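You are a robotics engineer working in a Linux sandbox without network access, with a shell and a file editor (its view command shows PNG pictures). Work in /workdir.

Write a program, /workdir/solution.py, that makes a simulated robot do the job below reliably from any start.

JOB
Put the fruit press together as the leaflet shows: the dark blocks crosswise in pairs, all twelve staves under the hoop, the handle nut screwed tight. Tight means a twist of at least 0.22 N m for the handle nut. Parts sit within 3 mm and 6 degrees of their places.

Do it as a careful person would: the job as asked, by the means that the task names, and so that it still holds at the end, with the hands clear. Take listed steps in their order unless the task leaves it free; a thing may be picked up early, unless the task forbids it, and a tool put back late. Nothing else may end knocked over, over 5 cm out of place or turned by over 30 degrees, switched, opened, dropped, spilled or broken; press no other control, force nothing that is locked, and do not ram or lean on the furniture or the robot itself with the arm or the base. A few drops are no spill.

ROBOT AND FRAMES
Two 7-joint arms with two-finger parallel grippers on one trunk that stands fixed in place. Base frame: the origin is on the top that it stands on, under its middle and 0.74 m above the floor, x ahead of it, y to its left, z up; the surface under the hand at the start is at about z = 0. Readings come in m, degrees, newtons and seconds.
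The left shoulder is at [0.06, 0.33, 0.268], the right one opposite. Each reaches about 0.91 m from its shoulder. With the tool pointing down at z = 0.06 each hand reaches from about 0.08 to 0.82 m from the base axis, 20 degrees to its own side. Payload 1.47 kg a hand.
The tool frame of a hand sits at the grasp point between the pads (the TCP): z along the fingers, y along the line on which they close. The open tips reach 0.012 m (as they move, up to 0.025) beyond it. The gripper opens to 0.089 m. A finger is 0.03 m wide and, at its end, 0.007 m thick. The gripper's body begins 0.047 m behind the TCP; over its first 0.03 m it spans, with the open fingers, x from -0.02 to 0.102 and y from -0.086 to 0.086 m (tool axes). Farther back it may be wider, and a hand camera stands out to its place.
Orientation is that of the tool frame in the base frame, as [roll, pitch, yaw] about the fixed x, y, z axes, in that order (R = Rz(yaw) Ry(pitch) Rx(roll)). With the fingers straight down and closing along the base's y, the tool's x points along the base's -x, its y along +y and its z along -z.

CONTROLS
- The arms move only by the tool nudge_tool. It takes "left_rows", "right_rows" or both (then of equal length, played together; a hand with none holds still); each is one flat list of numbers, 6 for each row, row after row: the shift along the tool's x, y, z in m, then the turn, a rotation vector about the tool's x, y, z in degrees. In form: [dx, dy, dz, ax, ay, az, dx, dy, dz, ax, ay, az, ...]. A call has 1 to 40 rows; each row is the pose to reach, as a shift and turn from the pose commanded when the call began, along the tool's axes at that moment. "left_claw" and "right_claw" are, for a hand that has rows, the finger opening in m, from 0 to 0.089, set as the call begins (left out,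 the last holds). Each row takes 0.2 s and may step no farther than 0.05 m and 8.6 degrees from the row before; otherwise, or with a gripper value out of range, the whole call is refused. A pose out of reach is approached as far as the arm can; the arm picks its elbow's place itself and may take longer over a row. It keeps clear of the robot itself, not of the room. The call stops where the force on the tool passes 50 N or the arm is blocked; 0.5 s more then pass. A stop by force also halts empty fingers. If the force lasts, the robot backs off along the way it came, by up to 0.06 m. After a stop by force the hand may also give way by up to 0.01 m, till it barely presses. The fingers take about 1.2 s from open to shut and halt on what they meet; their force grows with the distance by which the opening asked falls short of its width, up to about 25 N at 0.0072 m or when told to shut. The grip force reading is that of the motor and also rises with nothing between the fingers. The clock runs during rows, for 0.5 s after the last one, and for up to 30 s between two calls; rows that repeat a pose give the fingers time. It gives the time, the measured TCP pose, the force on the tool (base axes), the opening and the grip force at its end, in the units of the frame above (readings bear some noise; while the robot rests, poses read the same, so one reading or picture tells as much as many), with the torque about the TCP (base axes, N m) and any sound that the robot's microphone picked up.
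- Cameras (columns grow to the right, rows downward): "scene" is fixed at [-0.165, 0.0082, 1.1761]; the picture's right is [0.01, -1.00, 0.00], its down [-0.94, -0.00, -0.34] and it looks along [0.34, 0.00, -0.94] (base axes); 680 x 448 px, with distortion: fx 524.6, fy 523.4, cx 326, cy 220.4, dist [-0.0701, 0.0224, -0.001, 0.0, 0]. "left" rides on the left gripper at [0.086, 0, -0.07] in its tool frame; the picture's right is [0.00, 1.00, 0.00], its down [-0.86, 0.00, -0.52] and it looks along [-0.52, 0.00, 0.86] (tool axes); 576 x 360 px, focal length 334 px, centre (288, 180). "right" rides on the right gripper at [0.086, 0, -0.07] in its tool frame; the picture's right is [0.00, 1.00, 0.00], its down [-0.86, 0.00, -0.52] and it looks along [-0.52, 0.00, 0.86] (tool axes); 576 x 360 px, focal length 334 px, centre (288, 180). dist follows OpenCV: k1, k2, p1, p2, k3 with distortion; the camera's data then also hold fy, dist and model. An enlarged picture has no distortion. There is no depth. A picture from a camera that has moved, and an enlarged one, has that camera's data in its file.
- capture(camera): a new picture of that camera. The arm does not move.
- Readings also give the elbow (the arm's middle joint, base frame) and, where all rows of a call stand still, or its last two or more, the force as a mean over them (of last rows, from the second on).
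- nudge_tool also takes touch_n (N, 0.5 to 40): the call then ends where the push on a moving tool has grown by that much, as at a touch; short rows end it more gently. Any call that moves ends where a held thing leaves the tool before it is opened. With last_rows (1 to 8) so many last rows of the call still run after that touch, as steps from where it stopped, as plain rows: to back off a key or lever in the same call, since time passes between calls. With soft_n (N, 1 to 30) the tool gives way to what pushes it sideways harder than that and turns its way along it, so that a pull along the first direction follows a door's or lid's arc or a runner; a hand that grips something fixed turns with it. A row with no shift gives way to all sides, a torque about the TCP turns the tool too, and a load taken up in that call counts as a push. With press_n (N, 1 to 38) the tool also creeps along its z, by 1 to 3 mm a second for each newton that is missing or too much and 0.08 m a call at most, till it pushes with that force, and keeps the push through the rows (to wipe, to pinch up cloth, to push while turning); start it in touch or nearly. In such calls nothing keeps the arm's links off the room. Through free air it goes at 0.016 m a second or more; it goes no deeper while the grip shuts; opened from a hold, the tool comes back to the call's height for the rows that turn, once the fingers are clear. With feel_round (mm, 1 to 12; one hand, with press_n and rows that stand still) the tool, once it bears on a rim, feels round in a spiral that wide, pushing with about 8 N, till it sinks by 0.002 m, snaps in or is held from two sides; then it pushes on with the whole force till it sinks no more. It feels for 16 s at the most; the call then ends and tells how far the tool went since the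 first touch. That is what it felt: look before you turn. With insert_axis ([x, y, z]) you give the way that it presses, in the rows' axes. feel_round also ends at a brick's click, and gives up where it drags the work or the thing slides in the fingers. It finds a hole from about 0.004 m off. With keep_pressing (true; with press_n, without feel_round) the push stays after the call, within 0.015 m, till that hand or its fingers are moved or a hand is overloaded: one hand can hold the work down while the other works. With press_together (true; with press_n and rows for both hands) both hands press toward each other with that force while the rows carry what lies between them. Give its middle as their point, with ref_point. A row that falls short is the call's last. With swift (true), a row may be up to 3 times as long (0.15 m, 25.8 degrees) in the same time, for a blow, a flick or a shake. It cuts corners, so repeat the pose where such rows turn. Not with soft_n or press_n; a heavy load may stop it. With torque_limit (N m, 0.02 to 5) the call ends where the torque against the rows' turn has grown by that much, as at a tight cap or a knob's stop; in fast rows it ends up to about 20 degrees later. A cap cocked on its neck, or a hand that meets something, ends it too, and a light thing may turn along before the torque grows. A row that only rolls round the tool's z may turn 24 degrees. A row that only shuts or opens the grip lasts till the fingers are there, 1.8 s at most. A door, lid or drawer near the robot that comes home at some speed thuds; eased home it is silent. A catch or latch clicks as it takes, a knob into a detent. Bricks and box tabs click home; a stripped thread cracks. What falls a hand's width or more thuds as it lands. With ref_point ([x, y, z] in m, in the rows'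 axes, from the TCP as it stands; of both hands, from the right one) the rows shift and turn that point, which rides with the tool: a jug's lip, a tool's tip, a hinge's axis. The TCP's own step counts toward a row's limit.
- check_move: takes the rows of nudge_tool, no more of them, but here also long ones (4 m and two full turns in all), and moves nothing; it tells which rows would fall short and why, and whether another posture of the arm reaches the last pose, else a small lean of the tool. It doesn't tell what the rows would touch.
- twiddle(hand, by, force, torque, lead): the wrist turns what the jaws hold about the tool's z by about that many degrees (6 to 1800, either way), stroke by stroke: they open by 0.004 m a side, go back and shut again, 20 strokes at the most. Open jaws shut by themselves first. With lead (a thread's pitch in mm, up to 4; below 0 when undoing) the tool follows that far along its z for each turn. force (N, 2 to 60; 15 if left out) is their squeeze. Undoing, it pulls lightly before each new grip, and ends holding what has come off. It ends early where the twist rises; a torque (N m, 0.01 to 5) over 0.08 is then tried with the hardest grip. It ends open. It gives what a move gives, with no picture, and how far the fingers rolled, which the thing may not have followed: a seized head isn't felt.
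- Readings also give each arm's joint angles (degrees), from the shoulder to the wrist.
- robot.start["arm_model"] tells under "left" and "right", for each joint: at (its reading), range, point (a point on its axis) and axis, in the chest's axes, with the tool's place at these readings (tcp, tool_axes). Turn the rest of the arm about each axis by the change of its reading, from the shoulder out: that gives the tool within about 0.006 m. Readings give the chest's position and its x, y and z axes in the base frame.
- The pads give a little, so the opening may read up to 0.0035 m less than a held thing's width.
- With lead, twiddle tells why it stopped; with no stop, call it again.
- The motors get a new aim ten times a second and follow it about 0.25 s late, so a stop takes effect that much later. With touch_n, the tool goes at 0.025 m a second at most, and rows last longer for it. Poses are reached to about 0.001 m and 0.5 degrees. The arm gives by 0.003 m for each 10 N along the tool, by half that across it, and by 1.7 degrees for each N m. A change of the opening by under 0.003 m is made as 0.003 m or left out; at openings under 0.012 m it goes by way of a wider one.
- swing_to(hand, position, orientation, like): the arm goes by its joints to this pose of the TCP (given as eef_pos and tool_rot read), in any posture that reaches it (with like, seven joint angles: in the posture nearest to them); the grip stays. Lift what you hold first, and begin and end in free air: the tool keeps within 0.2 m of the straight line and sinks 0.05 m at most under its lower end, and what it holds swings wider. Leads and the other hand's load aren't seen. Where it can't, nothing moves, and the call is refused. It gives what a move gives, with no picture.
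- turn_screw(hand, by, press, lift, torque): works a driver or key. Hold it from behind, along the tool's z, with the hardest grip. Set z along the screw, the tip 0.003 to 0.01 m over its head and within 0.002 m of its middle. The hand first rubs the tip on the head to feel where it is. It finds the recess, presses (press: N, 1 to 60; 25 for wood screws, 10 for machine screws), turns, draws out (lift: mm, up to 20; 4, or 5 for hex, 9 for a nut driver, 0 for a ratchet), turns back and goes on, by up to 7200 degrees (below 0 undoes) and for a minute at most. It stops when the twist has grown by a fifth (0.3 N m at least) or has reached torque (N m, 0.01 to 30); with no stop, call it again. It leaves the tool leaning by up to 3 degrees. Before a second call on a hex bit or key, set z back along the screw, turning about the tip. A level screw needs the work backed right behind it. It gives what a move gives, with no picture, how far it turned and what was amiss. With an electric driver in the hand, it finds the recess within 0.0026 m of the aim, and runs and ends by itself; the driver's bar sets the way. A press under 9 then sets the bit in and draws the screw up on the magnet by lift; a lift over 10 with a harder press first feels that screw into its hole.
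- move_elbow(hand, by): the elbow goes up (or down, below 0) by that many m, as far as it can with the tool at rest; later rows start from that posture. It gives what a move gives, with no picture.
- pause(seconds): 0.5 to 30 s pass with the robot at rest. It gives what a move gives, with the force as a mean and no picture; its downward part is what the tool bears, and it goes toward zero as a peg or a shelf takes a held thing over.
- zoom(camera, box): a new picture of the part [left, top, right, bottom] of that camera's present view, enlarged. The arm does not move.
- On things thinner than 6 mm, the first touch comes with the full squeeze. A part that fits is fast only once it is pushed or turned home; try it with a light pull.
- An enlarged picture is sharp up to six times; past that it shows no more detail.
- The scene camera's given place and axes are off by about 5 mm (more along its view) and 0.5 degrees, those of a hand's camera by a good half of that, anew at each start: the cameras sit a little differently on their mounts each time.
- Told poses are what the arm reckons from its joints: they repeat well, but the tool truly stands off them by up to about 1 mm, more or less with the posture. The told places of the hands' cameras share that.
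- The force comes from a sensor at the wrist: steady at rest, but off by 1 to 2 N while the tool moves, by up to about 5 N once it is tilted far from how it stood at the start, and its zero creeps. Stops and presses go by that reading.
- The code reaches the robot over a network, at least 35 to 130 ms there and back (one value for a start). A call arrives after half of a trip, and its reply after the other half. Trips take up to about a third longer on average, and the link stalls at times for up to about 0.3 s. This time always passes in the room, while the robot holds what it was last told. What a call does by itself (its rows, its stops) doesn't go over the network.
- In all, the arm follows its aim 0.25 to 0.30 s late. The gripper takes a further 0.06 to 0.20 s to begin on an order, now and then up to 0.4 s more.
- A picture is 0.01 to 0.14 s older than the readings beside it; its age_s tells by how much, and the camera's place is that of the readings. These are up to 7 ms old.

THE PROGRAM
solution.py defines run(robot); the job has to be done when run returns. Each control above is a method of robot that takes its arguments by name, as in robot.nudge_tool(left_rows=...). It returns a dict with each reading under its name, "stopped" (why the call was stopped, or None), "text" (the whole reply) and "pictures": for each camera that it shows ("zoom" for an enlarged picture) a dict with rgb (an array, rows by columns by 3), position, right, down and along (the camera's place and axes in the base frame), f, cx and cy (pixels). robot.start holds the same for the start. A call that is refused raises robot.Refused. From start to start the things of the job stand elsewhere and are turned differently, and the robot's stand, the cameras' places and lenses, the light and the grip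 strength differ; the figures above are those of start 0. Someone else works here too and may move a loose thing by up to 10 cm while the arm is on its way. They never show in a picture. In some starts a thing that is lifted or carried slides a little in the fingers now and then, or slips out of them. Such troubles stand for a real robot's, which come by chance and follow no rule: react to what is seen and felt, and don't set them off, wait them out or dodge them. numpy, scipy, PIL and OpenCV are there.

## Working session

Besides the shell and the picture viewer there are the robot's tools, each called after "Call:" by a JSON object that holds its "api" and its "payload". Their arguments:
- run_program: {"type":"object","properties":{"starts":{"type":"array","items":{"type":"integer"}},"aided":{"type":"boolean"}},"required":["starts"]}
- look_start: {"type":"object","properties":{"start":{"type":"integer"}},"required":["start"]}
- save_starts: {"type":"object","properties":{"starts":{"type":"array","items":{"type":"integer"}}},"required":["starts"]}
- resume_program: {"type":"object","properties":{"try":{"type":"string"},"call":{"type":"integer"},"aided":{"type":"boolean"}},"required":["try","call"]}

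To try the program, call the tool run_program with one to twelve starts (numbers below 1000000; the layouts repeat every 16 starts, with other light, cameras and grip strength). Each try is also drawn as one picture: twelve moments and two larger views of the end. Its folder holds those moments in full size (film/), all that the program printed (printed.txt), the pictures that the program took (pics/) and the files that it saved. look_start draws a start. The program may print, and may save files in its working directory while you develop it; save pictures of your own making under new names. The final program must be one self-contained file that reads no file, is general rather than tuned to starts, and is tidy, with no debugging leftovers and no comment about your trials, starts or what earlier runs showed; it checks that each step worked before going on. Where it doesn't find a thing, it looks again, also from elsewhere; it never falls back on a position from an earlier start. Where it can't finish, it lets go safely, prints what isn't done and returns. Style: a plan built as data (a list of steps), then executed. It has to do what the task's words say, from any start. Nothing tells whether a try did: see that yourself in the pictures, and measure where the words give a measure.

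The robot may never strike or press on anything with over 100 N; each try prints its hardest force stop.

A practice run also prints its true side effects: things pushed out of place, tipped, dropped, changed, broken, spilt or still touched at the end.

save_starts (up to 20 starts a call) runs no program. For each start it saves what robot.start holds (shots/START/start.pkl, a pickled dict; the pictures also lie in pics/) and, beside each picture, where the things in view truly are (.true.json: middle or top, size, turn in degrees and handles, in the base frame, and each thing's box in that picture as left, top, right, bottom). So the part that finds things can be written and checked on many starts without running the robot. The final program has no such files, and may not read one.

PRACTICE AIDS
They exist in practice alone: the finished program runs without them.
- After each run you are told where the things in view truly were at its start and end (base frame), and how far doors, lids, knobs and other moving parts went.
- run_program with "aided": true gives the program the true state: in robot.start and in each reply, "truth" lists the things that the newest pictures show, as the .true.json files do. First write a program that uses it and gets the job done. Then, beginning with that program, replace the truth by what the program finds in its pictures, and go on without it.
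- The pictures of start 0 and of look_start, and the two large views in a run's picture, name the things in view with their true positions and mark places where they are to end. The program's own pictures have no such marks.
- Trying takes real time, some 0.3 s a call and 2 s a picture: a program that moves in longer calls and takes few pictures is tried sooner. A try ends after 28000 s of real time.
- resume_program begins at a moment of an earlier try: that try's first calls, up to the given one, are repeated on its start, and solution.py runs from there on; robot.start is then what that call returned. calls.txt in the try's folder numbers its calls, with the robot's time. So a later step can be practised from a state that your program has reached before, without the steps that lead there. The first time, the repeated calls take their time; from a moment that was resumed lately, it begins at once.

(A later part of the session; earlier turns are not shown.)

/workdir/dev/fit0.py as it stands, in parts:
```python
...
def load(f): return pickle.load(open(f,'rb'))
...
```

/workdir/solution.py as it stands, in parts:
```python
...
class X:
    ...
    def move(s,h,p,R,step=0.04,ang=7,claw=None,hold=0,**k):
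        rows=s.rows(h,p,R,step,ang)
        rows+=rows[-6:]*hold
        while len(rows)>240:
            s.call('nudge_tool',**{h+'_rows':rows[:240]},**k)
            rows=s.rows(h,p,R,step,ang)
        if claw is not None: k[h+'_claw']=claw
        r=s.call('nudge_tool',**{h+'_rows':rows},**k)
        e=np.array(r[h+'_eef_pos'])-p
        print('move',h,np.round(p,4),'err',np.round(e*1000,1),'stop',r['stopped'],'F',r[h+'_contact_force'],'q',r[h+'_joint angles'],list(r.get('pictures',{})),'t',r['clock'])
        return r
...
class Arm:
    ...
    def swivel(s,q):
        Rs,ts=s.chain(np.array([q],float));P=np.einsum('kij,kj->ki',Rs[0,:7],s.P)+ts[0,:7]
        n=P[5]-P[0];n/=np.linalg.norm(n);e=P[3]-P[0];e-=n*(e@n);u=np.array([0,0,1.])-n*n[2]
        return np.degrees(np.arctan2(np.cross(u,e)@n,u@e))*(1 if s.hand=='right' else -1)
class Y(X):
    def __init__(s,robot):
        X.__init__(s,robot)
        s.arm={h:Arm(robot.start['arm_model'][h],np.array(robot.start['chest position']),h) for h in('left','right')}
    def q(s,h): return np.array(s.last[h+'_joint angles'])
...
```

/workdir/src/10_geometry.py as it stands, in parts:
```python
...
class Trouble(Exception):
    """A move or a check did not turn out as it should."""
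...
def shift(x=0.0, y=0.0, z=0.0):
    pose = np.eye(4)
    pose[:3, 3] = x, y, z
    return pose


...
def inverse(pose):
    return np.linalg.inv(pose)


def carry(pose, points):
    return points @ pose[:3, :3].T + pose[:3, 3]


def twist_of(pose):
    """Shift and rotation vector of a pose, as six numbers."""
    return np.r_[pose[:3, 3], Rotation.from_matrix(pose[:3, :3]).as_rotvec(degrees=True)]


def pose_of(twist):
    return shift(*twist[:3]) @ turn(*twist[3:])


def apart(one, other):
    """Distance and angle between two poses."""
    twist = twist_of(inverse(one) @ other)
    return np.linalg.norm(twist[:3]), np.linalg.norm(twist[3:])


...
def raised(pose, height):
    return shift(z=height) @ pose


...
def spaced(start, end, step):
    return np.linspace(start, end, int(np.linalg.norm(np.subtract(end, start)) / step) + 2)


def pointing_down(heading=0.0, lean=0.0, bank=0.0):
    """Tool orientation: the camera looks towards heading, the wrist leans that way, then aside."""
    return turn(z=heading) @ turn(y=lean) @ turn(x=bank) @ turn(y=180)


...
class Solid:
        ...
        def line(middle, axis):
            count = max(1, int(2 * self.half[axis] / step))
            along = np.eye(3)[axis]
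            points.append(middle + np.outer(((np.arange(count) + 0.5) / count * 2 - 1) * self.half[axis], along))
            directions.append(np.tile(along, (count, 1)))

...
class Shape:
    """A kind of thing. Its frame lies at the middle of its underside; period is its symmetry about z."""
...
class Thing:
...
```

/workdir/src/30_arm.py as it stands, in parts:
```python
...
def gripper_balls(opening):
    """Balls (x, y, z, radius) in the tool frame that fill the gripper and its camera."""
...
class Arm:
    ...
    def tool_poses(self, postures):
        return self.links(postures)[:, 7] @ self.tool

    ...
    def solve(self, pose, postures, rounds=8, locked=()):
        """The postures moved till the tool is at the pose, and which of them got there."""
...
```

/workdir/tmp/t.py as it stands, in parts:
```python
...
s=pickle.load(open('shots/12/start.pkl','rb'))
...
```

```bash
cd /workdir; cat shots/1/pics/000_scene.true.json | head -c 1500; echo; python3 - <<'E'
import json,glob
seen={}
for f in sorted(glob.glob('shots/*/pics/*.true.json')):
    d=json.load(open(f))
    for t in (d if isinstance(d,list) else d.get('things',d.get('truth',[]))):
        seen.setdefault(t.get('name'),[]).append((f,t))
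for k,v in seen.items(): print(k,len(v),v[0])
E
cat runs/005_start1/calls.txt | head -8; python3 -c "
import pickle
d=pickle.load(open('runs/005_start1/nut0.pkl','rb'));print(d['truth']);print(d['state']['text'])"
```

```text
{"time_s": 0.0, "things": [{"name": "press pan", "centre": [0.368, -0.07, 0.068], "size": [0.206, 0.223, 0.135], "yaw": -90.0, "tilt": 0, "foot_top_z": [0.0, 0.135], "box": [288, 153, 388, 253]}, {"name": "oak stave", "centre": [0.465, 0.225, 0.056], "size": [0.01, 0.028, 0.1], "yaw": 2.0, "tilt": 0, "foot_top_z": [0.006, 0.106], "box": [184, 144, 206, 167]}, {"name": "oak stave", "centre": [0.467, 0.175, 0.056], "size": [0.01, 0.028, 0.1], "yaw": 2.0, "tilt": 0, "foot_top_z": [0.006, 0.106], "box": [209, 143, 230, 166]}, {"name": "oak stave", "centre": [0.469, 0.125, 0.056], "size": [0.01, 0.028, 0.1], "yaw": 2.0, "tilt": 0, "foot_top_z": [0.006, 0.106], "box": [234, 142, 253, 165]}, {"name": "oak stave", "centre": [0.521, 0.227, 0.056], "size": [0.01, 0.028, 0.1], "yaw": 2.0, "tilt": 0, "foot_top_z": [0.006, 0.106], "box": [185, 119, 207, 144]}, {"name": "oak stave", "centre": [0.523, 0.177, 0.056], "size": [0.01, 0.028, 0.1], "yaw": 2.0, "tilt": 0, "foot_top_z": [0.006, 0.106], "box": [209, 118, 230, 143]}, {"name": "oak stave", "centre": [0.525, 0.127, 0.056], "size": [0.01, 0.028, 0.1], "yaw": 2.0, "tilt": 0, "foot_top_z": [0.006, 0.106], "box": [234, 117, 252, 141]}, {"name": "oak stave", "centre": [0.46, -0.231, 0.056], "size": [0.01, 0.028, 0.1], "yaw": -13.0, "tilt": 0, "foot_top_z": [0.006, 0.106], "box": [405, 144, 426, 168]}, {"name": "oak stave", "centre": [0.449, -0.28, 0.056], "size": [0.01, 0.028, 0.1], "yaw": -13.0, "tilt": 0, "foot_top_z": [0.006, 0.106], "b
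press pan 108 ('shots/0/pics/000_left.true.json', {'name': 'press pan', 'centre': [0.368, -0.07, 0.068], 'size': [0.206, 0.223, 0.135], 'yaw': -90.0, 'tilt': 0, 'foot_top_z': [0.0, 0.135], 'box': [126, 0, 298, 122]})
oak stave 1296 ('shots/0/pics/000_left.true.json', {'name': 'oak stave', 'centre': [0.433, 0.184, 0.056], 'size': [0.01, 0.028, 0.1], 'yaw': -6.0, 'tilt': 0, 'foot_top_z': [0.006, 0.106], 'box': [396, 79, 442, 110]})
dark press block 324 ('shots/0/pics/000_left.true.json', {'name': 'dark press block', 'centre': [0.476, 0.385, 0.013], 'size': [0.074, 0.022, 0.026], 'yaw': -148.0, 'tilt': 0, 'foot_top_z': [0.0, 0.026], 'box': [520, 85, 556, 139]})
1 1.1 s nudge_tool
2 8.1 s swing_to
3 8.9 s nudge_tool
4 10.0 s nudge_tool
5 11.1 s nudge_tool
6 12.1 s nudge_tool
7 13.4 s nudge_tool
8 14.8 s nudge_tool
[{'name': 'press pan', 'centre': [0.368, -0.07, 0.068], 'size': [0.206, 0.223, 0.135], 'yaw': -90.0, 'tilt': 0, 'foot_top_z': [0.0, 0.135]}, {'name': 'oak stave', 'centre': [0.465, 0.225, 0.056], 'size': [0.01, 0.028, 0.1], 'yaw': 2.0, 'tilt': 0, 'foot_top_z': [0.006, 0.106]}, {'name': 'oak stave', 'centre': [0.467, 0.175, 0.056], 'size': [0.01, 0.028, 0.1], 'yaw': 2.0, 'tilt': 0, 'foot_top_z': [0.006, 0.106]}, {'name': 'oak stave', 'centre': [0.469, 0.125, 0.056], 'size': [0.01, 0.028, 0.1], 'yaw': 2.0, 'tilt': 0, 'foot_top_z': [0.006, 0.106]}, {'name': 'oak stave', 'centre': [0.521, 0.227, 0.056], 'size': [0.01, 0.028, 0.1], 'yaw': 2.0, 'tilt': 0, 'foot_top_z': [0.006, 0.106]}, {'name': 'oak stave', 'centre': [0.523, 0.177, 0.056], 'size': [0.01, 0.028, 0.1], 'yaw': 2.0, 'tilt': 0, 'foot_top_z': [0.006, 0.106]}, {'name': 'oak stave', 'centre': [0.525, 0.127, 0.056], 'size': [0.01, 0.028, 0.1], 'yaw': 2.0, 'tilt': 0, 'foot_top_z': [0.006, 0.106]}, {'name': 'oak stave',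 'centre': [0.46, -0.231, 0.056], 'size': [0.01, 0.028, 0.1], 'yaw': -13.0, 'tilt': 0, 'foot_top_z': [0.006, 0.106]}, {'name': 'oak stave', 'centre': [0.449, -0.28, 0.056], 'size': [0.01, 0.028, 0.1], 'yaw': -13.0, 'tilt': 0, 'foot_top_z': [0.006, 0.106]}, {'name': 'oak stave', 'centre': [0.438, -0.329, 0.056], 'size': [0.01, 0.028, 0.1], 'yaw': -13.0, 'tilt': 0, 'foot_top_z': [0.006, 0.106]}, {'name': 'oak stave', 'centre': [0.515, -0.243, 0.056], 'size': [0.01, 0.028, 0.1], 'yaw': -13.0, 'tilt': 0, 'foot_top_z': [0.006, 0.106]}, {'name': 'oak stave', 'centre': [0.504, -0.292, 0.056], 'size': [0.01, 0.028, 0.1], 'yaw': -13.0, 'tilt': 0, 'foot_top_z': [0.006, 0.106]}, {'name': 'oak stave', 'centre': [0.493, -0.341, 0.056], 'size': [0.01, 0.028, 0.1], 'yaw': -13.0, 'tilt': 0, 'foot_top_z': [0.006, 0.106]}, {'name': 'dark press block', 'centre': [0.362, 0.129, 0.013], 'size': [0.074, 0.022, 0.026], 'yaw': 96.0, 'tilt': 0, 'foot_top_z': [0.0, 0.026]}, {'name': 'dark press block', 'centre': [0.089, 0.198, 0.013], 'size': [0.074, 0.022, 0.026], 'yaw': -163.0, 'tilt': 0, 'foot_top_z': [0.0, 0.026]}, {'name': 'dark press block', 'centre': [0.311, 0.22, 0.013], 'size': [0.074, 0.022, 0.026], 'yaw': -3.0, 'tilt': 0, 'foot_top_z': [0.0, 0.026]}]
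clock: 27.8
left_eef_pos: [0.35, 0.35, 0.2998]
left_tool_rot: [179.8, 0.0, -179.9]
left_contact_force: [-0.1, -0.1, 0.0]
left_torque: [0.02, -0.03, 0.0]
left_opening: 0.0887
left_grasp_force: 0.0
left_joint angles: [-17.7, -38.1, 10.3, 137.8, 6.2, 80.0, 169.4]
left_elbow: [-0.071, 0.2782, 0.53]
right_eef_pos: [0.5167, -0.4841, 0.1094]
right_tool_rot: [-179.9, -31.2, -179.8]
right_contact_force: [0.2, -0.4, -0.1]
right_torque: [0.05, 0.03, -0.04]
right_opening: 0.0887
right_grasp_force: 0.0
right_joint angles: [-12.5, 34.5, -2.9, 88.4, -6.5, 87.3, 166.5]
right_elbow: [0.2641, -0.378, 0.48]
right joints allow a turn about the tool's z of: [10.0, -360.0]
chest position: [-0.0, -0.0002, 0.2681]
chest axes: [[1.0, 0.0, 0.0], [0.0, 1.0, 0.0], [0.0, 0.0, 1.0]]
```

```bash
cd /workdir; ls runs/006_start1/pics | head -8; cat runs/006_start1/pics/$(ls runs/006_start1/pics | sed -n 7p); echo; cat runs/006_start1/calls.txt | head -12; du -sh runs/*; df -h . | tail -1; python3 -c "
import pickle
d=pickle.load(open('runs/006_start1/slot0.pkl','rb'));print({k:v for k,v in d.items() if k not in ('rgb','truth','state')});print(d['state'].keys())
d=pickle.load(open('runs/006_start1/slotw0.pkl','rb'));print({k:v for k,v in d.items() if k not in ('rgb','truth','state')})"
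```

```text
000_left.json
000_left.png
000_right.json
000_right.png
000_scene.json
000_scene.png
004_zoom.json
004_zoom.png
{"position": [0.3598, -0.0019, 0.2501], "right": [0.0004, 1.0, -0.0008], "down": [1.0, -0.0004, 0.0007], "along": [0.0007, -0.0008, -1.0], "f": 1583.8, "cx": 288.0, "cy": 180.0, "age_s": 0.095}
1 1.4 s nudge_tool
2 2.8 s swing_to
3 4.0 s nudge_tool
4 4.1 s zoom
5 4.3 s capture
6 5.3 s nudge_tool
7 7.2 s swing_to
8 8.6 s nudge_tool
9 8.7 s zoom
10 8.8 s capture
11 10.1 s nudge_tool
12 15.4 s swing_to
1.1M	runs/002_start1
14M	runs/003_start12
26M	runs/004_start12
47M	runs/005_start1
25M	runs/006_start1
/dev/vda        252G  1.6G   80G   2% /
{'position': array([ 0.3598, -0.0019,  0.2501]), 'right': array([ 4.e-04,  1.e+00, -8.e-04]), 'down': array([ 1.e+00, -4.e-04,  7.e-04]), 'along': array([ 7.e-04, -8.e-04, -1.e+00]), 'f': 1583.8, 'cx': 288.0, 'cy': 180.0, 'age_s': 0.095, 'cam': 'left'}
dict_keys(['stopped', 'text', 'clock', 'left_eef_pos', 'left_tool_rot', 'left_contact_force', 'left_torque', 'left_opening', 'left_grasp_force', 'left_joint angles', 'left_elbow', 'right_eef_pos', 'right_tool_rot', 'right_contact_force', 'right_torque', 'right_opening', 'right_grasp_force', 'right_joint angles', 'right_elbow', "left joints allow a turn about the tool's z of", 'chest position', 'chest axes', 'truth'])
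{'position': array([ 0.3598, -0.0019,  0.2501]), 'right': array([ 2.e-04,  1.e+00, -8.e-04]), 'down': array([ 1.e+00, -2.e-04,  1.e-03]), 'along': array([ 1.e-03, -8.e-04, -1.e+00]), 'f': 333.5, 'cx': 288.0, 'cy': 180.0, 'age_s': 0.082, 'cam': 'left'}
```

```bash
cd /workdir && cat > src/40_rig.py <<'E'
# ---------------------------------------------------------------- moving

Route = namedtuple("Route", "cost hand poses posture")
Load = namedtuple("Load", "thing in_hand")


class Rig:
    """The robot, with what is known of the room around it."""

    def __init__(self, robot):
        self.robot, self.state = robot, robot.start
        chest = np.array(self.state["chest position"])
        self.arms = {hand: Arm(self.state["arm_model"][hand], chest, hand) for hand in HANDS}
        self.things = [Thing(CAMERA_POLE, np.eye(4))]
        self.load = dict.fromkeys(HANDS)
        self.camera_error = {hand: np.eye(4) for hand in HANDS}
        right = self.arms["right"]
        self.side_wall = min(-0.46, (right.balls(self.posture("right")[None])[..., 1] - right.radii).min() - 0.01)
        self.far_wall = 0.72
        self.ground = 0.0

    def command(self, control, **arguments):
        try:
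            reply = getattr(self.robot, control)(**arguments)
        except self.robot.Refused as refusal:
            raise Trouble(f"{control} was refused: {refusal}") from refusal
        if "left_eef_pos" in reply:
            self.state = reply
        return reply

    def pose(self, hand):
        pose = shift(*self.state[hand + "_eef_pos"])
        pose[:3, :3] = Rotation.from_euler("xyz", self.state[hand + "_tool_rot"], degrees=True).as_matrix()
        return pose

    def posture(self, hand):
        return np.array(self.state[hand + "_joint angles"])

    def opening(self, hand):
        return float(np.clip(self.state[hand + "_opening"], 0, WIDE_OPEN))

    def force(self, hand):
        return np.array(self.state[hand + "_contact_force"])

    def other(self, hand):
        return HANDS[1 - HANDS.index(hand)]

    def body(self, hand):
        """Centres and radii of the balls that fill an arm and its gripper as they stand."""
        arm, gripper = self.arms[hand], gripper_balls(self.opening(hand))
        centres = np.vstack([arm.balls(self.posture(hand)[None])[0], carry(self.pose(hand), gripper[:, :3])])
        return centres, np.r_[arm.radii, gripper[:, 3]]

    def room_gaps(self, centres, radii, spare=()):
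        """How far balls stay from the table, the walls and the known things."""
        gaps = np.min([centres[..., 2] - self.ground, centres[..., 1] - self.side_wall,
                       self.far_wall - centres[..., 0]], axis=0) - radii
        for thing in self.things:
            if thing not in spare:
                gaps = np.minimum(gaps, thing.gaps(centres, radii))
        return gaps

    def hand_gap(self, pose, opening, spare=()):
        balls = gripper_balls(opening)
        return self.room_gaps(carry(pose, balls[:, :3]), balls[:, 3], spare).min()

    def clearance(self, hand, postures, with_hand=True, with_other=True):
        """For each posture, the least gap between this arm and anything else."""
        def gaps_to(balls, sizes, others, other_sizes):
            return (np.linalg.norm(balls[:, :, None] - others[..., None, :, :], axis=-1)
                    - sizes[:, None] - other_sizes).min((1, 2))

        arm, load = self.arms[hand], self.load[hand]
        links, moving = arm.balls(postures), arm.ball_links >= 2
        tools = arm.tool_poses(postures)
        balls = gripper_balls(self.opening(hand))
        if not with_hand:
            balls = balls[balls[:, 3] > 0.015]
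        elif load:
            balls = np.vstack([balls, np.pad(carry(load.in_hand, load.thing.shape.skin), ((0, 0), (0, 1)))])
        end = np.einsum("nij,kj->nki", tools[:, :3, :3], balls[:, :3]) + tools[:, None, :3, 3]
        centres, radii = np.hstack([links[:, moving], end]), np.r_[arm.radii[moving], balls[:, 3]]
        count = len(radii) if with_hand else moving.sum()
        gaps = self.room_gaps(centres[:, :count], radii[:count], [load.thing] if load else []).min(1)
        wrist, trunk = arm.ball_links >= 5, arm.ball_links <= 2
        gaps = np.minimum(gaps, gaps_to(np.hstack([links[:, wrist], end]), np.r_[arm.radii[wrist], balls[:, 3]],
                                        links[:, trunk], arm.radii[trunk]))
        others, sizes = self.body(self.other(hand))
        counted = sizes > 0.01 if with_other else np.arange(len(sizes)) < (arm.ball_links <= 1).sum()
        return np.minimum(gaps, gaps_to(centres, radii, others[counted], sizes[counted]) - 0.015)

    def route(self, hand, poses, with_other=True):
        """The best posture at the first pose from which the arm can go on through the others."""
        arm = self.arms[hand]
        postures = arm.postures(poses[-1])
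        costs = np.zeros(len(postures))
        for pose in reversed(poses):
            if len(postures):
                postures, reached = arm.solve(pose, postures)
                leeway, gap = arm.leeway(postures), self.clearance(hand, postures, False, with_other)
                costs = np.maximum(costs, 0.01 * arm.swivel(postures) + 0.06 * np.maximum(20 - leeway, 0)
                                   + 40 * np.maximum(0.05 - gap, 0) + 0.03 * np.maximum(25 - postures[:, 5], 0)
                                   + 0.01 * np.maximum(np.abs(postures[:, 2]) - 60, 0))
                good = reached & (leeway > 4) & (gap > 0.012)
                postures, costs = postures[good], costs[good]
        if not len(postures):
            return None
        change = np.abs(postures - self.posture(hand))
        costs += 0.003 * change[:, :6].max(1) + 0.001 * change[:, 6]
        return Route(costs.min(), hand, poses, postures[costs.argmin()])

    def way_to(self, hand, goal):
        """Postures between which the arm can swing freely from where it is to the goal."""
        arm, start = self.arms[hand], self.posture(hand)
        ends = np.minimum(self.clearance(hand, np.array([start, goal])) - 0.004, 0.025)

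        def free(stops):
            path = np.vstack([spaced(one, other, 5) for one, other in zip(stops, stops[1:])])
            from_ends = np.linalg.norm(path[:, None] - [start, goal], axis=2)
            needed = np.minimum((ends + 0.0008 * from_ends).min(1), 0.025)
            return all((self.clearance(hand, path[part::3]) > needed[part::3]).all() for part in range(min(3, len(path))))

        if free([start, goal]):
            return [goal]
        both = np.array([start, goal])
        for height in (0.06, 0.12, 0.2):
            lifted = [arm.solve(raised(pose, height), [posture])[0][0] for pose, posture in zip(arm.tool_poses(both), both)]
            if arm.leeway(np.array(lifted)).min() > 3 and free([start, *lifted, goal]):
                return [*lifted, goal]
        chance = np.random.default_rng(0)
        middles = start + (goal - start) * chance.uniform(0.2, 0.8, (400, 1)) + chance.normal(0, 30, (400, 7))
        middles = middles[arm.leeway(middles) > 5]
        middles = middles[(arm.tool_poses(middles)[:, 2, 2] < -0.3) & (self.clearance(hand, middles) > 0.04)]
        for middle in sorted(middles, key=lambda stop: np.linalg.norm(stop - both, axis=1).sum())[:60]:
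            if free([start, middle, goal]):
                return [middle, goal]
        raise Trouble(f"no free way for the {hand} arm")

    def swing(self, hand, goal, pose=None):
        """Go by the joints, in pieces so short that the tool stays near a straight line."""
        arm, start = self.arms[hand], self.posture(hand)
        tools = arm.tool_poses(np.linspace(start, goal, 11))
        track = tools[:, :3, 3]
        bulge = np.linalg.norm(track - np.linspace(track[0], track[-1], 11), axis=1).max()
        if bulge > 0.15 or track[:, 2].min() < track[[0, -1], 2].min() - 0.03:
            self.swing(hand, (start + goal) / 2)
            return self.swing(hand, goal, pose)
        pose = tools[-1] if pose is None else pose
        angles = Rotation.from_matrix(pose[:3, :3]).as_euler("xyz", degrees=True)
        reply = self.command("swing_to", hand=hand, position=pose[:3, 3].tolist(),
                             orientation=angles.tolist(), like=goal.tolist())
        if reply["stopped"]:
            raise Trouble(f"the {hand} arm was stopped: {reply['stopped']}")

    def travel(self, route):
        """Go to the first pose of a route."""
        if route is None:
            raise Trouble("out of reach")
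        *stops, goal = self.way_to(route.hand, route.posture)
        for stop in stops:
            self.swing(route.hand, stop)
        self.swing(route.hand, goal, route.poses[0])

    def slide(self, hand, pose, step=0.025, pivot=np.eye(4), claw=None, **options):
        """Move the tool straight to the pose, turning about a pivot in the tool frame. Tells why it stopped."""
        twist = twist_of(inverse(self.pose(hand) @ pivot) @ pose @ pivot)
        distance, angle = apart(self.pose(hand), pose)
        count = min(39, int(max(distance / step, angle / 6)) + 1)
        rows = [twist_of(pivot @ pose_of(twist * min(1, row / count)) @ inverse(pivot)) for row in range(1, count + 2)]
        if claw is not None:
            options[hand + "_claw"] = float(claw)
        return self.command("nudge_tool", **{hand + "_rows": np.ravel(rows).tolist()}, **options)["stopped"]

    def settle(self, hand, pose, **options):
        """Slide to the pose through free air and take out what error is left."""
        for _ in range(3):
            stopped = self.slide(hand, pose, **options)
            if stopped:
                raise Trouble(f"the {hand} hand was stopped: {stopped}")
            distance, angle = apart(self.pose(hand), pose)
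            if distance < 0.0005 and angle < 0.3:
                break

    def claw(self, hand, opening):
        """Set the fingers and give the opening that they reach."""
        self.command("nudge_tool", **{hand + "_rows": [0.0] * 12, hand + "_claw": float(opening)})
        return self.opening(hand)

    def picture(self, hand, middle=None, radius=None):
        """A view from a hand's camera, enlarged about a ball if one is given."""
        plain = self.robot.start["pictures"][hand]
        height, width = plain["rgb"].shape[:2]
        if middle is not None:
            x, y, depth = carry(inverse(self.pose(hand) @ CAMERA_MOUNT @ self.camera_error[hand]), middle)
            half = max(plain["f"] * radius / max(depth, 0.01) * np.hypot(1, y / depth), height / 8) / height * np.array([width, height])
            if half[1] < 0.45 * height:
                centre = np.clip(plain["f"] * np.array([x, y]) / depth + (plain["cx"], plain["cy"]), half, (width, height) - half)
                reply = self.command("zoom", camera=hand, box=np.r_[centre - half, centre + half].round().tolist())
                return View(self, hand, reply["pictures"]["zoom"])
        return View(self, hand, self.command("capture", camera=hand)["pictures"][hand])


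E
cat > dev/rec.py <<'E'


# ---- development only: record every call
import pickle as _pk, time as _time, traceback as _tb
class _Rec:
    def __init__(s, r):
        s._r = r; s.start = r.start; s.Refused = r.Refused; s.n = 0; s.f = open('calls.pkl', 'wb'); s._dump('start', {}, r.start)
    def _dump(s, name, k, rep):
        if isinstance(rep, dict):
            rep = dict(rep)
            if rep.get('pictures'):
                rep['pictures'] = {c: {a: (cv2.imencode('.png', b)[1].tobytes() if a == 'rgb' else b) for a, b in p.items()} for c, p in rep['pictures'].items()}
        _pk.dump((name, k, rep), s.f); s.f.flush()
    def __getattr__(s, name):
        def call(**k):
            try: rep = getattr(s._r, name)(**k)
            except s._r.Refused as e:
                s._dump(name, k, str(e)); raise
            s.n += 1; s._dump(name, k, rep); return rep
        return call
_run = run
def run(robot):
    global REC
    np.set_printoptions(precision=4, suppress=True, linewidth=200)
    REC = _Rec(robot); t = _time.time(); c = _time.process_time()
    try: _run(REC)
    except Exception: print(_tb.format_exc()[-1500:])
    print('calls', REC.n, 'real', round(_time.time() - t), 'cpu', round(_time.process_time() - c))
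E
cat > dev/p_survey.py <<'E'
class View:
    def __init__(s,rig,hand,p): pass
def camera_pose(target,distance,heading,elevation=90):
    R=pointing_down(heading,elevation-90+CAMERA_TILT)
    C=R@CAMERA_MOUNT
    return shift(*(np.array(target)-distance*C[:3,2]-C[:3,3]))@R
def look(rig,hand,target,distance,headings,elev=(90,)):
    rs=[rig.route(hand,[camera_pose(target,distance,h,e)]) for h in headings for e in elev]
    rs=[r for r in rs if r and rig.hand_gap(r.poses[0],.089)>.02]
    if not rs: print('no route',hand,target); return
    r=min(rs,key=lambda r:r.cost)
    try: rig.travel(r)
    except Trouble as e: print(e); return
    print(hand,target,round(r.cost,2),r.posture.round(),rig.posture(hand).round(),rig.state['clock'])
    return True
def run(robot):
    rig=Rig(robot); rig.ground=.0
    rig.things.append(Thing(Shape('x',360,[box((.5,.8),(-1,1),(0,.28)),box((.14,.8),(-1,1),(0,.15))]),np.eye(4)))
    if rig.pose('left')[1,3]<.2 and look(rig,'left',(.4,.3,0),.5,[0]): rig.picture('left')
    for t in [(.42,-.28,0),(.2,-.1,0),(.40,-.5,0),(.15,-.6,0),(.42,-.28,0)]:
        if look(rig,'right',t,.5,[0] if t[1]>-.4 else [-90,-60,-120],(90,) if t[1]>-.4 else (90,75,60)): rig.picture('right')
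    for t in [(.42,.05,0),(.2,.1,0),(.42,.5,0),(.15,.6,0)]:
        if look(rig,'left',t,.5,[0] if t[0]>.3 or t[1]<.4 else [0,45,90]): rig.picture('left')
E
cat > dev/mk.sh <<'E'
#!/bin/bash
# usage: mk.sh files... (relative to /workdir)
cd /workdir; cat "$@" > solution.py; python3 -m py_compile solution.py
E
chmod +x dev/mk.sh; dev/mk.sh src/10* src/20* src/30* src/40* dev/p_survey.py dev/rec.py
cat > dev/fake.py <<'E'
"""kinematic stand-in for the robot, to try the planning offline"""
import pickle,sys,numpy as np
ns={}
exec(compile(open('/workdir/solution.py').read(),'solution.py','exec'),ns)
from scipy.spatial.transform import Rotation
class Fake:
    class Refused(Exception): pass
    def __init__(s,n):
        s.start=pickle.load(open(f'/workdir/shots/{n}/start.pkl','rb')); s.st=dict(s.start)
    def swing_to(s,hand,position,orientation,like):
        s.st=dict(s.st); s.st[hand+'_eef_pos']=position; s.st[hand+'_tool_rot']=orientation; s.st[hand+'_joint angles']=like; s.st['clock']+=1; return s.st
    def capture(s,camera): return s.st
if __name__=='__main__':
    import os; os.chdir('/workdir/tmp')
    for n in sys.argv[1:]:
        print('==',n); ns['run'](Fake(n))
E
python3 dev/fake.py 1 4 10
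```

```text
== 1
left (0.4, 0.3, 0) 0.8 [ -52.   24.   75.   76.  -12.  126. -157.] [ -52.   24.   75.   76.  -12.  126. -157.] 1.0
right (0.42, -0.28, 0) 0.8 [ -37.   24.   60.   69.  -10.  127. -158.] [ -37.   24.   60.   69.  -10.  127. -158.] 2.0
right (0.2, -0.1, 0) 0.24 [  36.  -16.    0.  107.   19.  114. -140.] [  36.  -16.    0.  107.   19.  114. -140.] 3.0
right (0.4, -0.5, 0) 0.14 [  -7.  -42.   -0.  130.    1.   92. -127.] [  -7.  -42.   -0.  130.    1.   92. -127.] 4.0
right (0.15, -0.6, 0) 0.12 [-38. -51.  -0. 135.   1.  96. -97.] [-38. -51.  -0. 135.   1.  96. -97.] 5.0
right (0.42, -0.28, 0) 0.74 [ -37.   24.   60.   69.  -10.  127. -158.] [ -37.   24.   60.   69.  -10.  127. -158.] 6.0
left (0.42, 0.05, 0) 0.8 [  26.   38.   -0.   36.   18.  133. -144.] [  26.   38.   -0.   36.   18.  133. -144.] 7.0
left (0.2, 0.1, 0) 0.22 [  35.  -16.    0.  107.   19.  114. -141.] [  35.  -16.    0.  107.   19.  114. -141.] 8.0
left (0.42, 0.5, 0) 0.5 [ -7.  22. -15.  61.  -7. 126. 155.] [ -7.  22. -15.  61.  -7. 126. 155.] 9.0
left (0.15, 0.6, 0) 0.17 [-45. -19.  -0. 110. -23. 110. 131.] [-45. -19.  -0. 110. -23. 110. 131.] 10.0
calls 20 real 2 cpu 2
== 4
right (0.42, -0.28, 0) 1.49 [ 55.  42. -90.  66.  31. 137. 154.] [ 55.  42. -90.  66.  31. 137. 154.] 3.0
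right (0.2, -0.1, 0) 1.11 [  -2.  -19.   30.  106.   25.  118. -150.] [  -2.  -19.   30.  106.   25.  118. -150.] 5.0
right (0.4, -0.5, 0) 0.67 [ -44.  -32.   30.  120.   16.   89. -108.] [ -44.  -32.   30.  120.   16.   89. -108.] 6.0
no route right (0.15, -0.6, 0)
right (0.42, -0.28, 0) 1.51 [ 55.  42. -90.  66.  31. 137. 154.] [ 55.  42. -90.  66.  31. 137. 154.] 8.0
left (0.42, 0.05, 0) 0.85 [  26.   38.    0.   36.   18.  133. -144.] [  26.   38.    0.   36.   18.  133. -144.] 9.0
left (0.2, 0.1, 0) 0.22 [  35.  -16.   -0.  107.   19.  114. -140.] [  35.  -16.   -0.  107.   19.  114. -140.] 10.0
left (0.42, 0.5, 0) 0.5 [ -7.  22. -15.  61.  -7. 126. 155.] [ -7.  22. -15.  61.  -7. 126. 155.] 11.0
left (0.15, 0.6, 0) 0.17 [-45. -19.  -0. 110. -23. 110. 131.] [-45. -19.  -0. 110. -23. 110. 131.] 12.0
calls 20 real 2 cpu 2
== 10
left (0.4, 0.3, 0) 0.9 [ -52.   24.   75.   76.  -12.  126. -157.] [ -52.   24.   75.   76.  -12.  126. -157.] 2.0
right (0.42, -0.28, 0) 0.79 [ -37.   24.   60.   69.  -10.  127. -158.] [ -37.   24.   60.   69.  -10.  127. -158.] 3.0
right (0.2, -0.1, 0) 0.24 [  36.  -16.    0.  107.   19.  114. -140.] [  36.  -16.    0.  107.   19.  114. -140.] 4.0
right (0.4, -0.5, 0) 0.14 [  -7.  -42.    0.  130.    1.   92. -127.] [  -7.  -42.    0.  130.    1.   92. -127.] 5.0
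right (0.15, -0.6, 0) 0.12 [-38. -51.   0. 134.   1.  96. -97.] [-38. -51.   0. 134.   1.  96. -97.] 6.0
right (0.42, -0.28, 0) 0.74 [ -37.   24.   60.   69.  -10.  127. -158.] [ -37.   24.   60.   69.  -10.  127. -158.] 7.0
left (0.42, 0.05, 0) 0.81 [  26.   38.   -0.   36.   18.  133. -144.] [  26.   38.   -0.   36.   18.  133. -144.] 8.0
left (0.2, 0.1, 0) 0.22 [  36.  -16.    0.  107.   19.  114. -140.] [  36.  -16.    0.  107.   19.  114. -140.] 9.0
left (0.42, 0.5, 0) 0.5 [ -7.  22. -15.  61.  -7. 126. 155.] [ -7.  22. -15.  61.  -7. 126. 155.] 10.0
left (0.15, 0.6, 0) 0.17 [-45. -19.   0. 110. -23. 110. 131.] [-45. -19.   0. 110. -23. 110. 131.] 11.0
calls 21 real 1 cpu 1
```

```bash
cd /workdir && python3 - <<'E'
s=open('dev/p_survey.py').read()
s=s[:s.index("    if rig.pose('left')[1,3]<.2")]+'''    for t in [(.42,.45,0),(.15,.6,0)]:
        if look(rig,'left',t,.5,[0,180] if t[0]>.3 else [0,45,90],(90,75)): rig.picture('left')
    for t in [(.2,-.1,0),(.42,-.1,0),(.15,-.6,0),(.42,-.5,0)]:
        if look(rig,'right',t,.5,[0,180] if t[1]>-.4 else [-90,-60,-30,-120],(90,75) if t[1]>-.4 else (90,75,60)): rig.picture('right')
    for t in [(.42,.1,0),(.15,.15,0)]:
        if look(rig,'left',t,.5,[0,180],(90,75)): rig.picture('left')
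'''
s=s.replace("print(hand,target,round(r.cost,2),r.posture.round(),rig.posture(hand).round(),rig.state['clock'])","print(hand[0],round(r.cost,1),abs(r.posture-rig.posture(hand)).max().round(),end=' | ')")
open('dev/p_survey.py','w').write(s)
E
dev/mk.sh src/10* src/20* src/30* src/40* dev/p_survey.py dev/rec.py; python3 dev/fake.py $(seq 16 31)
```

```text
== 16
l 0.3 0.0 | l 0.3 0.0 | r 0.1 0.0 | r 0.0 0.0 | r 0.3 0.0 | r 0.1 0.0 | l 0.3 0.0 | l 0.2 0.0 | calls 16 real 2 cpu 2
== 17
l 0.3 0.0 | l 0.3 0.0 | r 0.1 0.0 | r 0.1 0.0 | r 0.3 0.0 | r 0.1 0.0 | l 0.3 0.0 | l 0.2 0.0 | calls 16 real 2 cpu 2
== 18
l 0.3 0.0 | l 0.3 0.0 | r 0.6 0.0 | r 0.2 0.0 | no route right (0.15, -0.6, 0)
r 0.7 0.0 | l 0.3 0.0 | l 0.2 0.0 | calls 17 real 2 cpu 2
== 19
l 0.4 0.0 | l 0.3 0.0 | r 0.2 0.0 | r 0.0 0.0 | no route right (0.15, -0.6, 0)
r 0.3 0.0 | l 0.3 0.0 | l 0.2 0.0 | calls 16 real 2 cpu 2
== 20
l 0.4 0.0 | l 0.3 0.0 | r 0.6 0.0 | r 0.2 0.0 | no route right (0.15, -0.6, 0)
r 0.7 0.0 | l 0.3 0.0 | l 0.2 0.0 | calls 17 real 2 cpu 2
== 21
l 0.3 0.0 | l 0.3 0.0 | r 0.1 0.0 | r 0.0 0.0 | r 0.3 0.0 | r 0.1 0.0 | l 0.3 0.0 | l 0.2 0.0 | calls 16 real 2 cpu 2
== 22
l 0.3 0.0 | l 0.3 0.0 | r 0.8 0.0 | r 0.2 0.0 | no route right (0.15, -0.6, 0)
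r 0.7 0.0 | l 0.3 0.0 | l 0.2 0.0 | calls 16 real 3 cpu 3
== 23
l 0.4 0.0 | l 0.3 0.0 | r 0.3 0.0 | r 0.1 0.0 | no route right (0.15, -0.6, 0)
r 0.4 0.0 | l 0.3 0.0 | l 0.2 0.0 | calls 16 real 2 cpu 2
== 24
l 0.4 0.0 | l 0.3 0.0 | r 0.5 0.0 | r 0.2 0.0 | no route right (0.15, -0.6, 0)
r 0.7 0.0 | l 0.3 0.0 | l 0.2 0.0 | calls 17 real 2 cpu 2
== 25
l 0.4 0.0 | l 0.3 0.0 | r 0.6 0.0 | r 0.2 0.0 | no route right (0.15, -0.6, 0)
r 0.7 0.0 | l 0.3 0.0 | l 0.2 0.0 | calls 17 real 2 cpu 2
== 26
l 0.3 0.0 | l 0.3 0.0 | r 0.6 0.0 | r 0.0 0.0 | r 0.3 0.0 | r 0.1 0.0 | l 0.3 0.0 | l 0.2 0.0 | calls 16 real 2 cpu 2
== 27
l 0.2 0.0 | l 0.3 0.0 | r 0.1 0.0 | r 0.1 0.0 | r 0.3 0.0 | r 0.1 0.0 | l 0.3 0.0 | l 0.2 0.0 | calls 16 real 2 cpu 2
== 28
l 0.4 0.0 | l 0.3 0.0 | r 0.3 0.0 | r 0.1 0.0 | no route right (0.15, -0.6, 0)
r 0.4 0.0 | l 0.3 0.0 | l 0.2 0.0 | calls 16 real 2 cpu 2
== 29
l 0.4 0.0 | l 0.3 0.0 | r 0.1 0.0 | r 0.0 0.0 | r 0.3 0.0 | r 0.1 0.0 | l 0.3 0.0 | l 0.2 0.0 | calls 16 real 2 cpu 2
== 30
l 0.3 0.0 | l 0.3 0.0 | r 0.1 0.0 | r 0.0 0.0 | r 0.3 0.0 | r 0.1 0.0 | l 0.3 0.0 | l 0.2 0.0 | calls 16 real 2 cpu 2
== 31
l 0.4 0.0 | l 0.3 0.0 | r 0.1 0.0 | r 0.0 0.0 | no route right (0.15, -0.6, 0)
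r 0.1 0.0 | l 0.3 0.0 | l 0.2 0.0 | calls 14 real 2 cpu 2
```

Call:
{"api": "run_program", "payload": {"starts": [16,20,26,28], "aided": true}}

```text
start 16: the program ran to its end; ended at 22 s after 16 calls; force stops 0; side effects: none; picture: runs/008_start16/film.png
truly, at the start (base frame, m): press pan middle [0.368, -0.07, 0.068], turned -90.0 degrees; oak stave middle [0.433, 0.184, 0.056], turned -6.0 degrees; oak stave middle [0.428, 0.134, 0.056], turned -6.0 degrees; oak stave middle [0.422, 0.084, 0.056], turned -6.0 degrees; oak stave middle [0.489, 0.178, 0.056], turned -6.0 degrees; oak stave middle [0.483, 0.128, 0.056], turned -6.0 degrees; oak stave middle [0.478, 0.078, 0.056], turned -6.0 degrees; oak stave middle [0.426, -0.24, 0.056], turned 2.0 degrees; oak stave middle [0.427, -0.29, 0.056], turned 2.0 degrees; oak stave middle [0.429, -0.34, 0.056], turned 2.0 degrees; oak stave middle [0.482, -0.238, 0.056], turned 2.0 degrees; oak stave middle [0.483, -0.288, 0.056], turned 2.0 degrees; oak stave middle [0.485, -0.338, 0.056], turned 2.0 degrees; dark press block middle [0.476, 0.385, 0.013], turned -148.0 degrees; dark press block middle [0.35, 0.141, 0.013], turned -97.0 degrees; dark press block middle [0.449, 0.286, 0.013], turned 111.0 degrees
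truly, at the end (base frame, m): press pan middle [0.368, -0.07, 0.068], turned -90.0 degrees; oak stave middle [0.433, 0.184, 0.056], turned -6.0 degrees; oak stave middle [0.428, 0.134, 0.056], turned -6.0 degrees; oak stave middle [0.422, 0.084, 0.056], turned -6.0 degrees; oak stave middle [0.489, 0.178, 0.056], turned -6.0 degrees; oak stave middle [0.483, 0.128, 0.056], turned -6.0 degrees; oak stave middle [0.478, 0.078, 0.056], turned -6.0 degrees; oak stave middle [0.426, -0.24, 0.056], turned 2.0 degrees; oak stave middle [0.427, -0.29, 0.056], turned 2.0 degrees; oak stave middle [0.429, -0.34, 0.056], turned 2.0 degrees; oak stave middle [0.482, -0.238, 0.056], turned 2.0 degrees; oak stave middle [0.483, -0.288, 0.056], turned 2.0 degrees; oak stave middle [0.485, -0.338, 0.056], turned 2.0 degrees; dark press block middle [0.476, 0.385, 0.013], turned -148.0 degrees; dark press block middle [0.35, 0.141, 0.013], turned -97.0 degrees; dark press block middle [0.449, 0.286, 0.013], turned 111.0 degrees
l 0.3 1.0 | l 0.3 1.0 | r 0.1 0.0 | r 0.0 2.0 | r 0.3 4.0 | r 0.1 1.0 | l 0.3 1.0 | l 0.2 4.0 | calls 16 real 20 cpu 2

start 20: the program ran to its end; ended at 25 s after 17 calls; force stops 0; side effects: none; picture: runs/008_start20/film.png
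truly, at the start (base frame, m): press pan middle [0.318, 0.18, 0.068], turned -90.0 degrees; oak stave middle [0.385, 0.43, 0.056], turned -2.0 degrees; oak stave middle [0.383, 0.38, 0.056], turned -2.0 degrees; oak stave middle [0.381, 0.33, 0.056], turned -2.0 degrees; oak stave middle [0.441, 0.428, 0.056], turned -2.0 degrees; oak stave middle [0.439, 0.378, 0.056], turned -2.0 degrees; oak stave middle [0.437, 0.328, 0.056], turned -2.0 degrees; oak stave middle [0.413, 0.002, 0.056], turned 4.0 degrees; oak stave middle [0.416, -0.048, 0.056], turned 4.0 degrees; oak stave middle [0.42, -0.098, 0.056], turned 4.0 degrees; oak stave middle [0.469, 0.006, 0.056], turned 4.0 degrees; oak stave middle [0.472, -0.044, 0.056], turned 4.0 degrees; oak stave middle [0.476, -0.094, 0.056], turned 4.0 degrees; dark press block middle [0.133, 0.201, 0.013], turned -38.0 degrees; dark press block middle [0.257, 0.539, 0.013], turned -58.0 degrees; dark press block middle [0.55, 0.531, 0.013], turned -68.0 degrees
truly, at the end (base frame, m): press pan middle [0.318, 0.18, 0.068], turned -90.0 degrees; oak stave middle [0.385, 0.43, 0.056], turned -2.0 degrees; oak stave middle [0.383, 0.38, 0.056], turned -2.0 degrees; oak stave middle [0.381, 0.33, 0.056], turned -2.0 degrees; oak stave middle [0.413, 0.002, 0.056], turned 4.0 degrees; oak stave middle [0.416, -0.048, 0.056], turned 4.0 degrees; oak stave middle [0.42, -0.098, 0.056], turned 4.0 degrees; oak stave middle [0.469, 0.006, 0.056], turned 4.0 degrees; oak stave middle [0.472, -0.044, 0.056], turned 4.0 degrees; oak stave middle [0.476, -0.094, 0.056], turned 4.0 degrees; dark press block middle [0.133, 0.201, 0.013], turned -38.0 degrees; dark press block middle [0.257, 0.539, 0.013], turned -58.0 degrees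; dark press block middle [0.043, 0.457, 0.013], turned 145.0 degrees; dark press block middle [0.55, 0.531, 0.013], turned -68.0 degrees; oak pressing disc middle [0.266, 0.393, 0.015], turned -97.0 degrees; pressure plate middle [0.079, -0.093, 0.01], turned -48.0 degrees
l 0.4 1.0 | l 0.3 2.0 | r 0.6 4.0 | r 0.2 1.0 | no route right (0.15, -0.6, 0)
r 0.7 5.0 | l 0.3 4.0 | l 0.2 4.0 | calls 17 real 22 cpu 2

start 26: the program ran to its end; ended at 28 s after 16 calls; force stops 0; side effects: none; picture: runs/008_start26/film.png
truly, at the start (base frame, m): press pan middle [0.368, -0.27, 0.068], turned -90.0 degrees; oak stave middle [0.469, -0.026, 0.056], turned 1.0 degrees; oak stave middle [0.47, -0.076, 0.056], turned 1.0 degrees; oak stave middle [0.471, -0.126, 0.056], turned 1.0 degrees; oak stave middle [0.525, -0.024, 0.056], turned 1.0 degrees; oak stave middle [0.526, -0.074, 0.056], turned 1.0 degrees; oak stave middle [0.527, -0.124, 0.056], turned 1.0 degrees; oak stave middle [0.353, -0.424, 0.056], turned 7.0 degrees; oak stave middle [0.358, -0.474, 0.056], turned 7.0 degrees; oak stave middle [0.364, -0.524, 0.056], turned 7.0 degrees; oak stave middle [0.408, -0.418, 0.056], turned 7.0 degrees; oak stave middle [0.414, -0.468, 0.056], turned 7.0 degrees; oak stave middle [0.42, -0.517, 0.056], turned 7.0 degrees; dark press block middle [0.404, 0.159, 0.013], turned -103.0 degrees; dark press block middle [0.394, -0.015, 0.013], turned 56.0 degrees; dark press block middle [0.14, 0.062, 0.013], turned 34.0 degrees
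truly, at the end (base frame, m): press pan middle [0.368, -0.27, 0.068], turned -90.0 degrees; oak stave middle [0.469, -0.026, 0.056], turned 1.0 degrees; oak stave middle [0.47, -0.076, 0.056], turned 1.0 degrees; oak stave middle [0.471, -0.126, 0.056], turned 1.0 degrees; oak stave middle [0.525, -0.024, 0.056], turned 1.0 degrees; oak stave middle [0.526, -0.074, 0.056], turned 1.0 degrees; oak stave middle [0.527, -0.124, 0.056], turned 1.0 degrees; oak stave middle [0.353, -0.424, 0.056], turned 7.0 degrees; oak stave middle [0.358, -0.474, 0.056], turned 7.0 degrees; oak stave middle [0.364, -0.524, 0.056], turned 7.0 degrees; oak stave middle [0.408, -0.418, 0.056], turned 7.0 degrees; oak stave middle [0.414, -0.468, 0.056], turned 7.0 degrees; oak stave middle [0.42, -0.517, 0.056], turned 7.0 degrees; dark press block middle [0.404, 0.159, 0.013], turned -103.0 degrees; dark press block middle [0.394, -0.015, 0.013], turned 56.0 degrees; dark press block middle [0.14, 0.062, 0.013], turned 34.0 degrees
l 0.3 2.0 | l 0.3 1.0 | r 0.6 3.0 | r 0.0 1.0 | r 0.3 1.0 | r 0.1 1.0 | l 0.3 2.0 | l 0.2 4.0 | calls 16 real 23 cpu 2

start 28: the program ran to its end; ended at 21 s after 16 calls; force stops 0; side effects: none; picture: runs/008_start28/film.png
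truly, at the start (base frame, m): press pan middle [0.318, 0.08, 0.068], turned -90.0 degrees; oak stave middle [0.374, 0.338, 0.056], turned -5.0 degrees; oak stave middle [0.37, 0.289, 0.056], turned -5.0 degrees; oak stave middle [0.366, 0.239, 0.056], turned -5.0 degrees; oak stave middle [0.43, 0.334, 0.056], turned -5.0 degrees; oak stave middle [0.426, 0.284, 0.056], turned -5.0 degrees; oak stave middle [0.421, 0.234, 0.056], turned -5.0 degrees; oak stave middle [0.411, -0.087, 0.056], turned -4.0 degrees; oak stave middle [0.408, -0.137, 0.056], turned -4.0 degrees; oak stave middle [0.404, -0.187, 0.056], turned -4.0 degrees; oak stave middle [0.467, -0.091, 0.056], turned -4.0 degrees; oak stave middle [0.464, -0.141, 0.056], turned -4.0 degrees; oak stave middle [0.46, -0.191, 0.056], turned -4.0 degrees; dark press block middle [0.119, 0.212, 0.013], turned -128.0 degrees; dark press block middle [0.491, 0.429, 0.013], turned -124.0 degrees; dark press block middle [0.392, 0.446, 0.013], turned 79.0 degrees
truly, at the end (base frame, m): press pan middle [0.318, 0.08, 0.068], turned -90.0 degrees; oak stave middle [0.374, 0.338, 0.056], turned -5.0 degrees; oak stave middle [0.37, 0.289, 0.056], turned -5.0 degrees; oak stave middle [0.366, 0.239, 0.056], turned -5.0 degrees; oak stave middle [0.411, -0.087, 0.056], turned -4.0 degrees; oak stave middle [0.408, -0.137, 0.056], turned -4.0 degrees; oak stave middle [0.404, -0.187, 0.056], turned -4.0 degrees; oak stave middle [0.467, -0.091, 0.056], turned -4.0 degrees; oak stave middle [0.464, -0.141, 0.056], turned -4.0 degrees; oak stave middle [0.46, -0.191, 0.056], turned -4.0 degrees; dark press block middle [0.119, 0.212, 0.013], turned -128.0 degrees; dark press block middle [0.392, 0.446, 0.013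], turned 79.0 degrees; dark press block middle [0.285, 0.556, 0.013], turned -136.0 degrees; oak pressing disc middle [0.246, 0.37, 0.015], turned 107.0 degrees; pressure plate middle [0.013, -0.19, 0.01], turned -45.0 degrees; basket hoop middle [0.219, -0.127, 0.009], turned -85.0 degrees
l 0.4 1.0 | l 0.3 2.0 | r 0.3 4.0 | r 0.1 2.0 | no route right (0.15, -0.6, 0)
r 0.4 2.0 | l 0.3 4.0 | l 0.2 4.0 | calls 16 real 19 cpu 2
```

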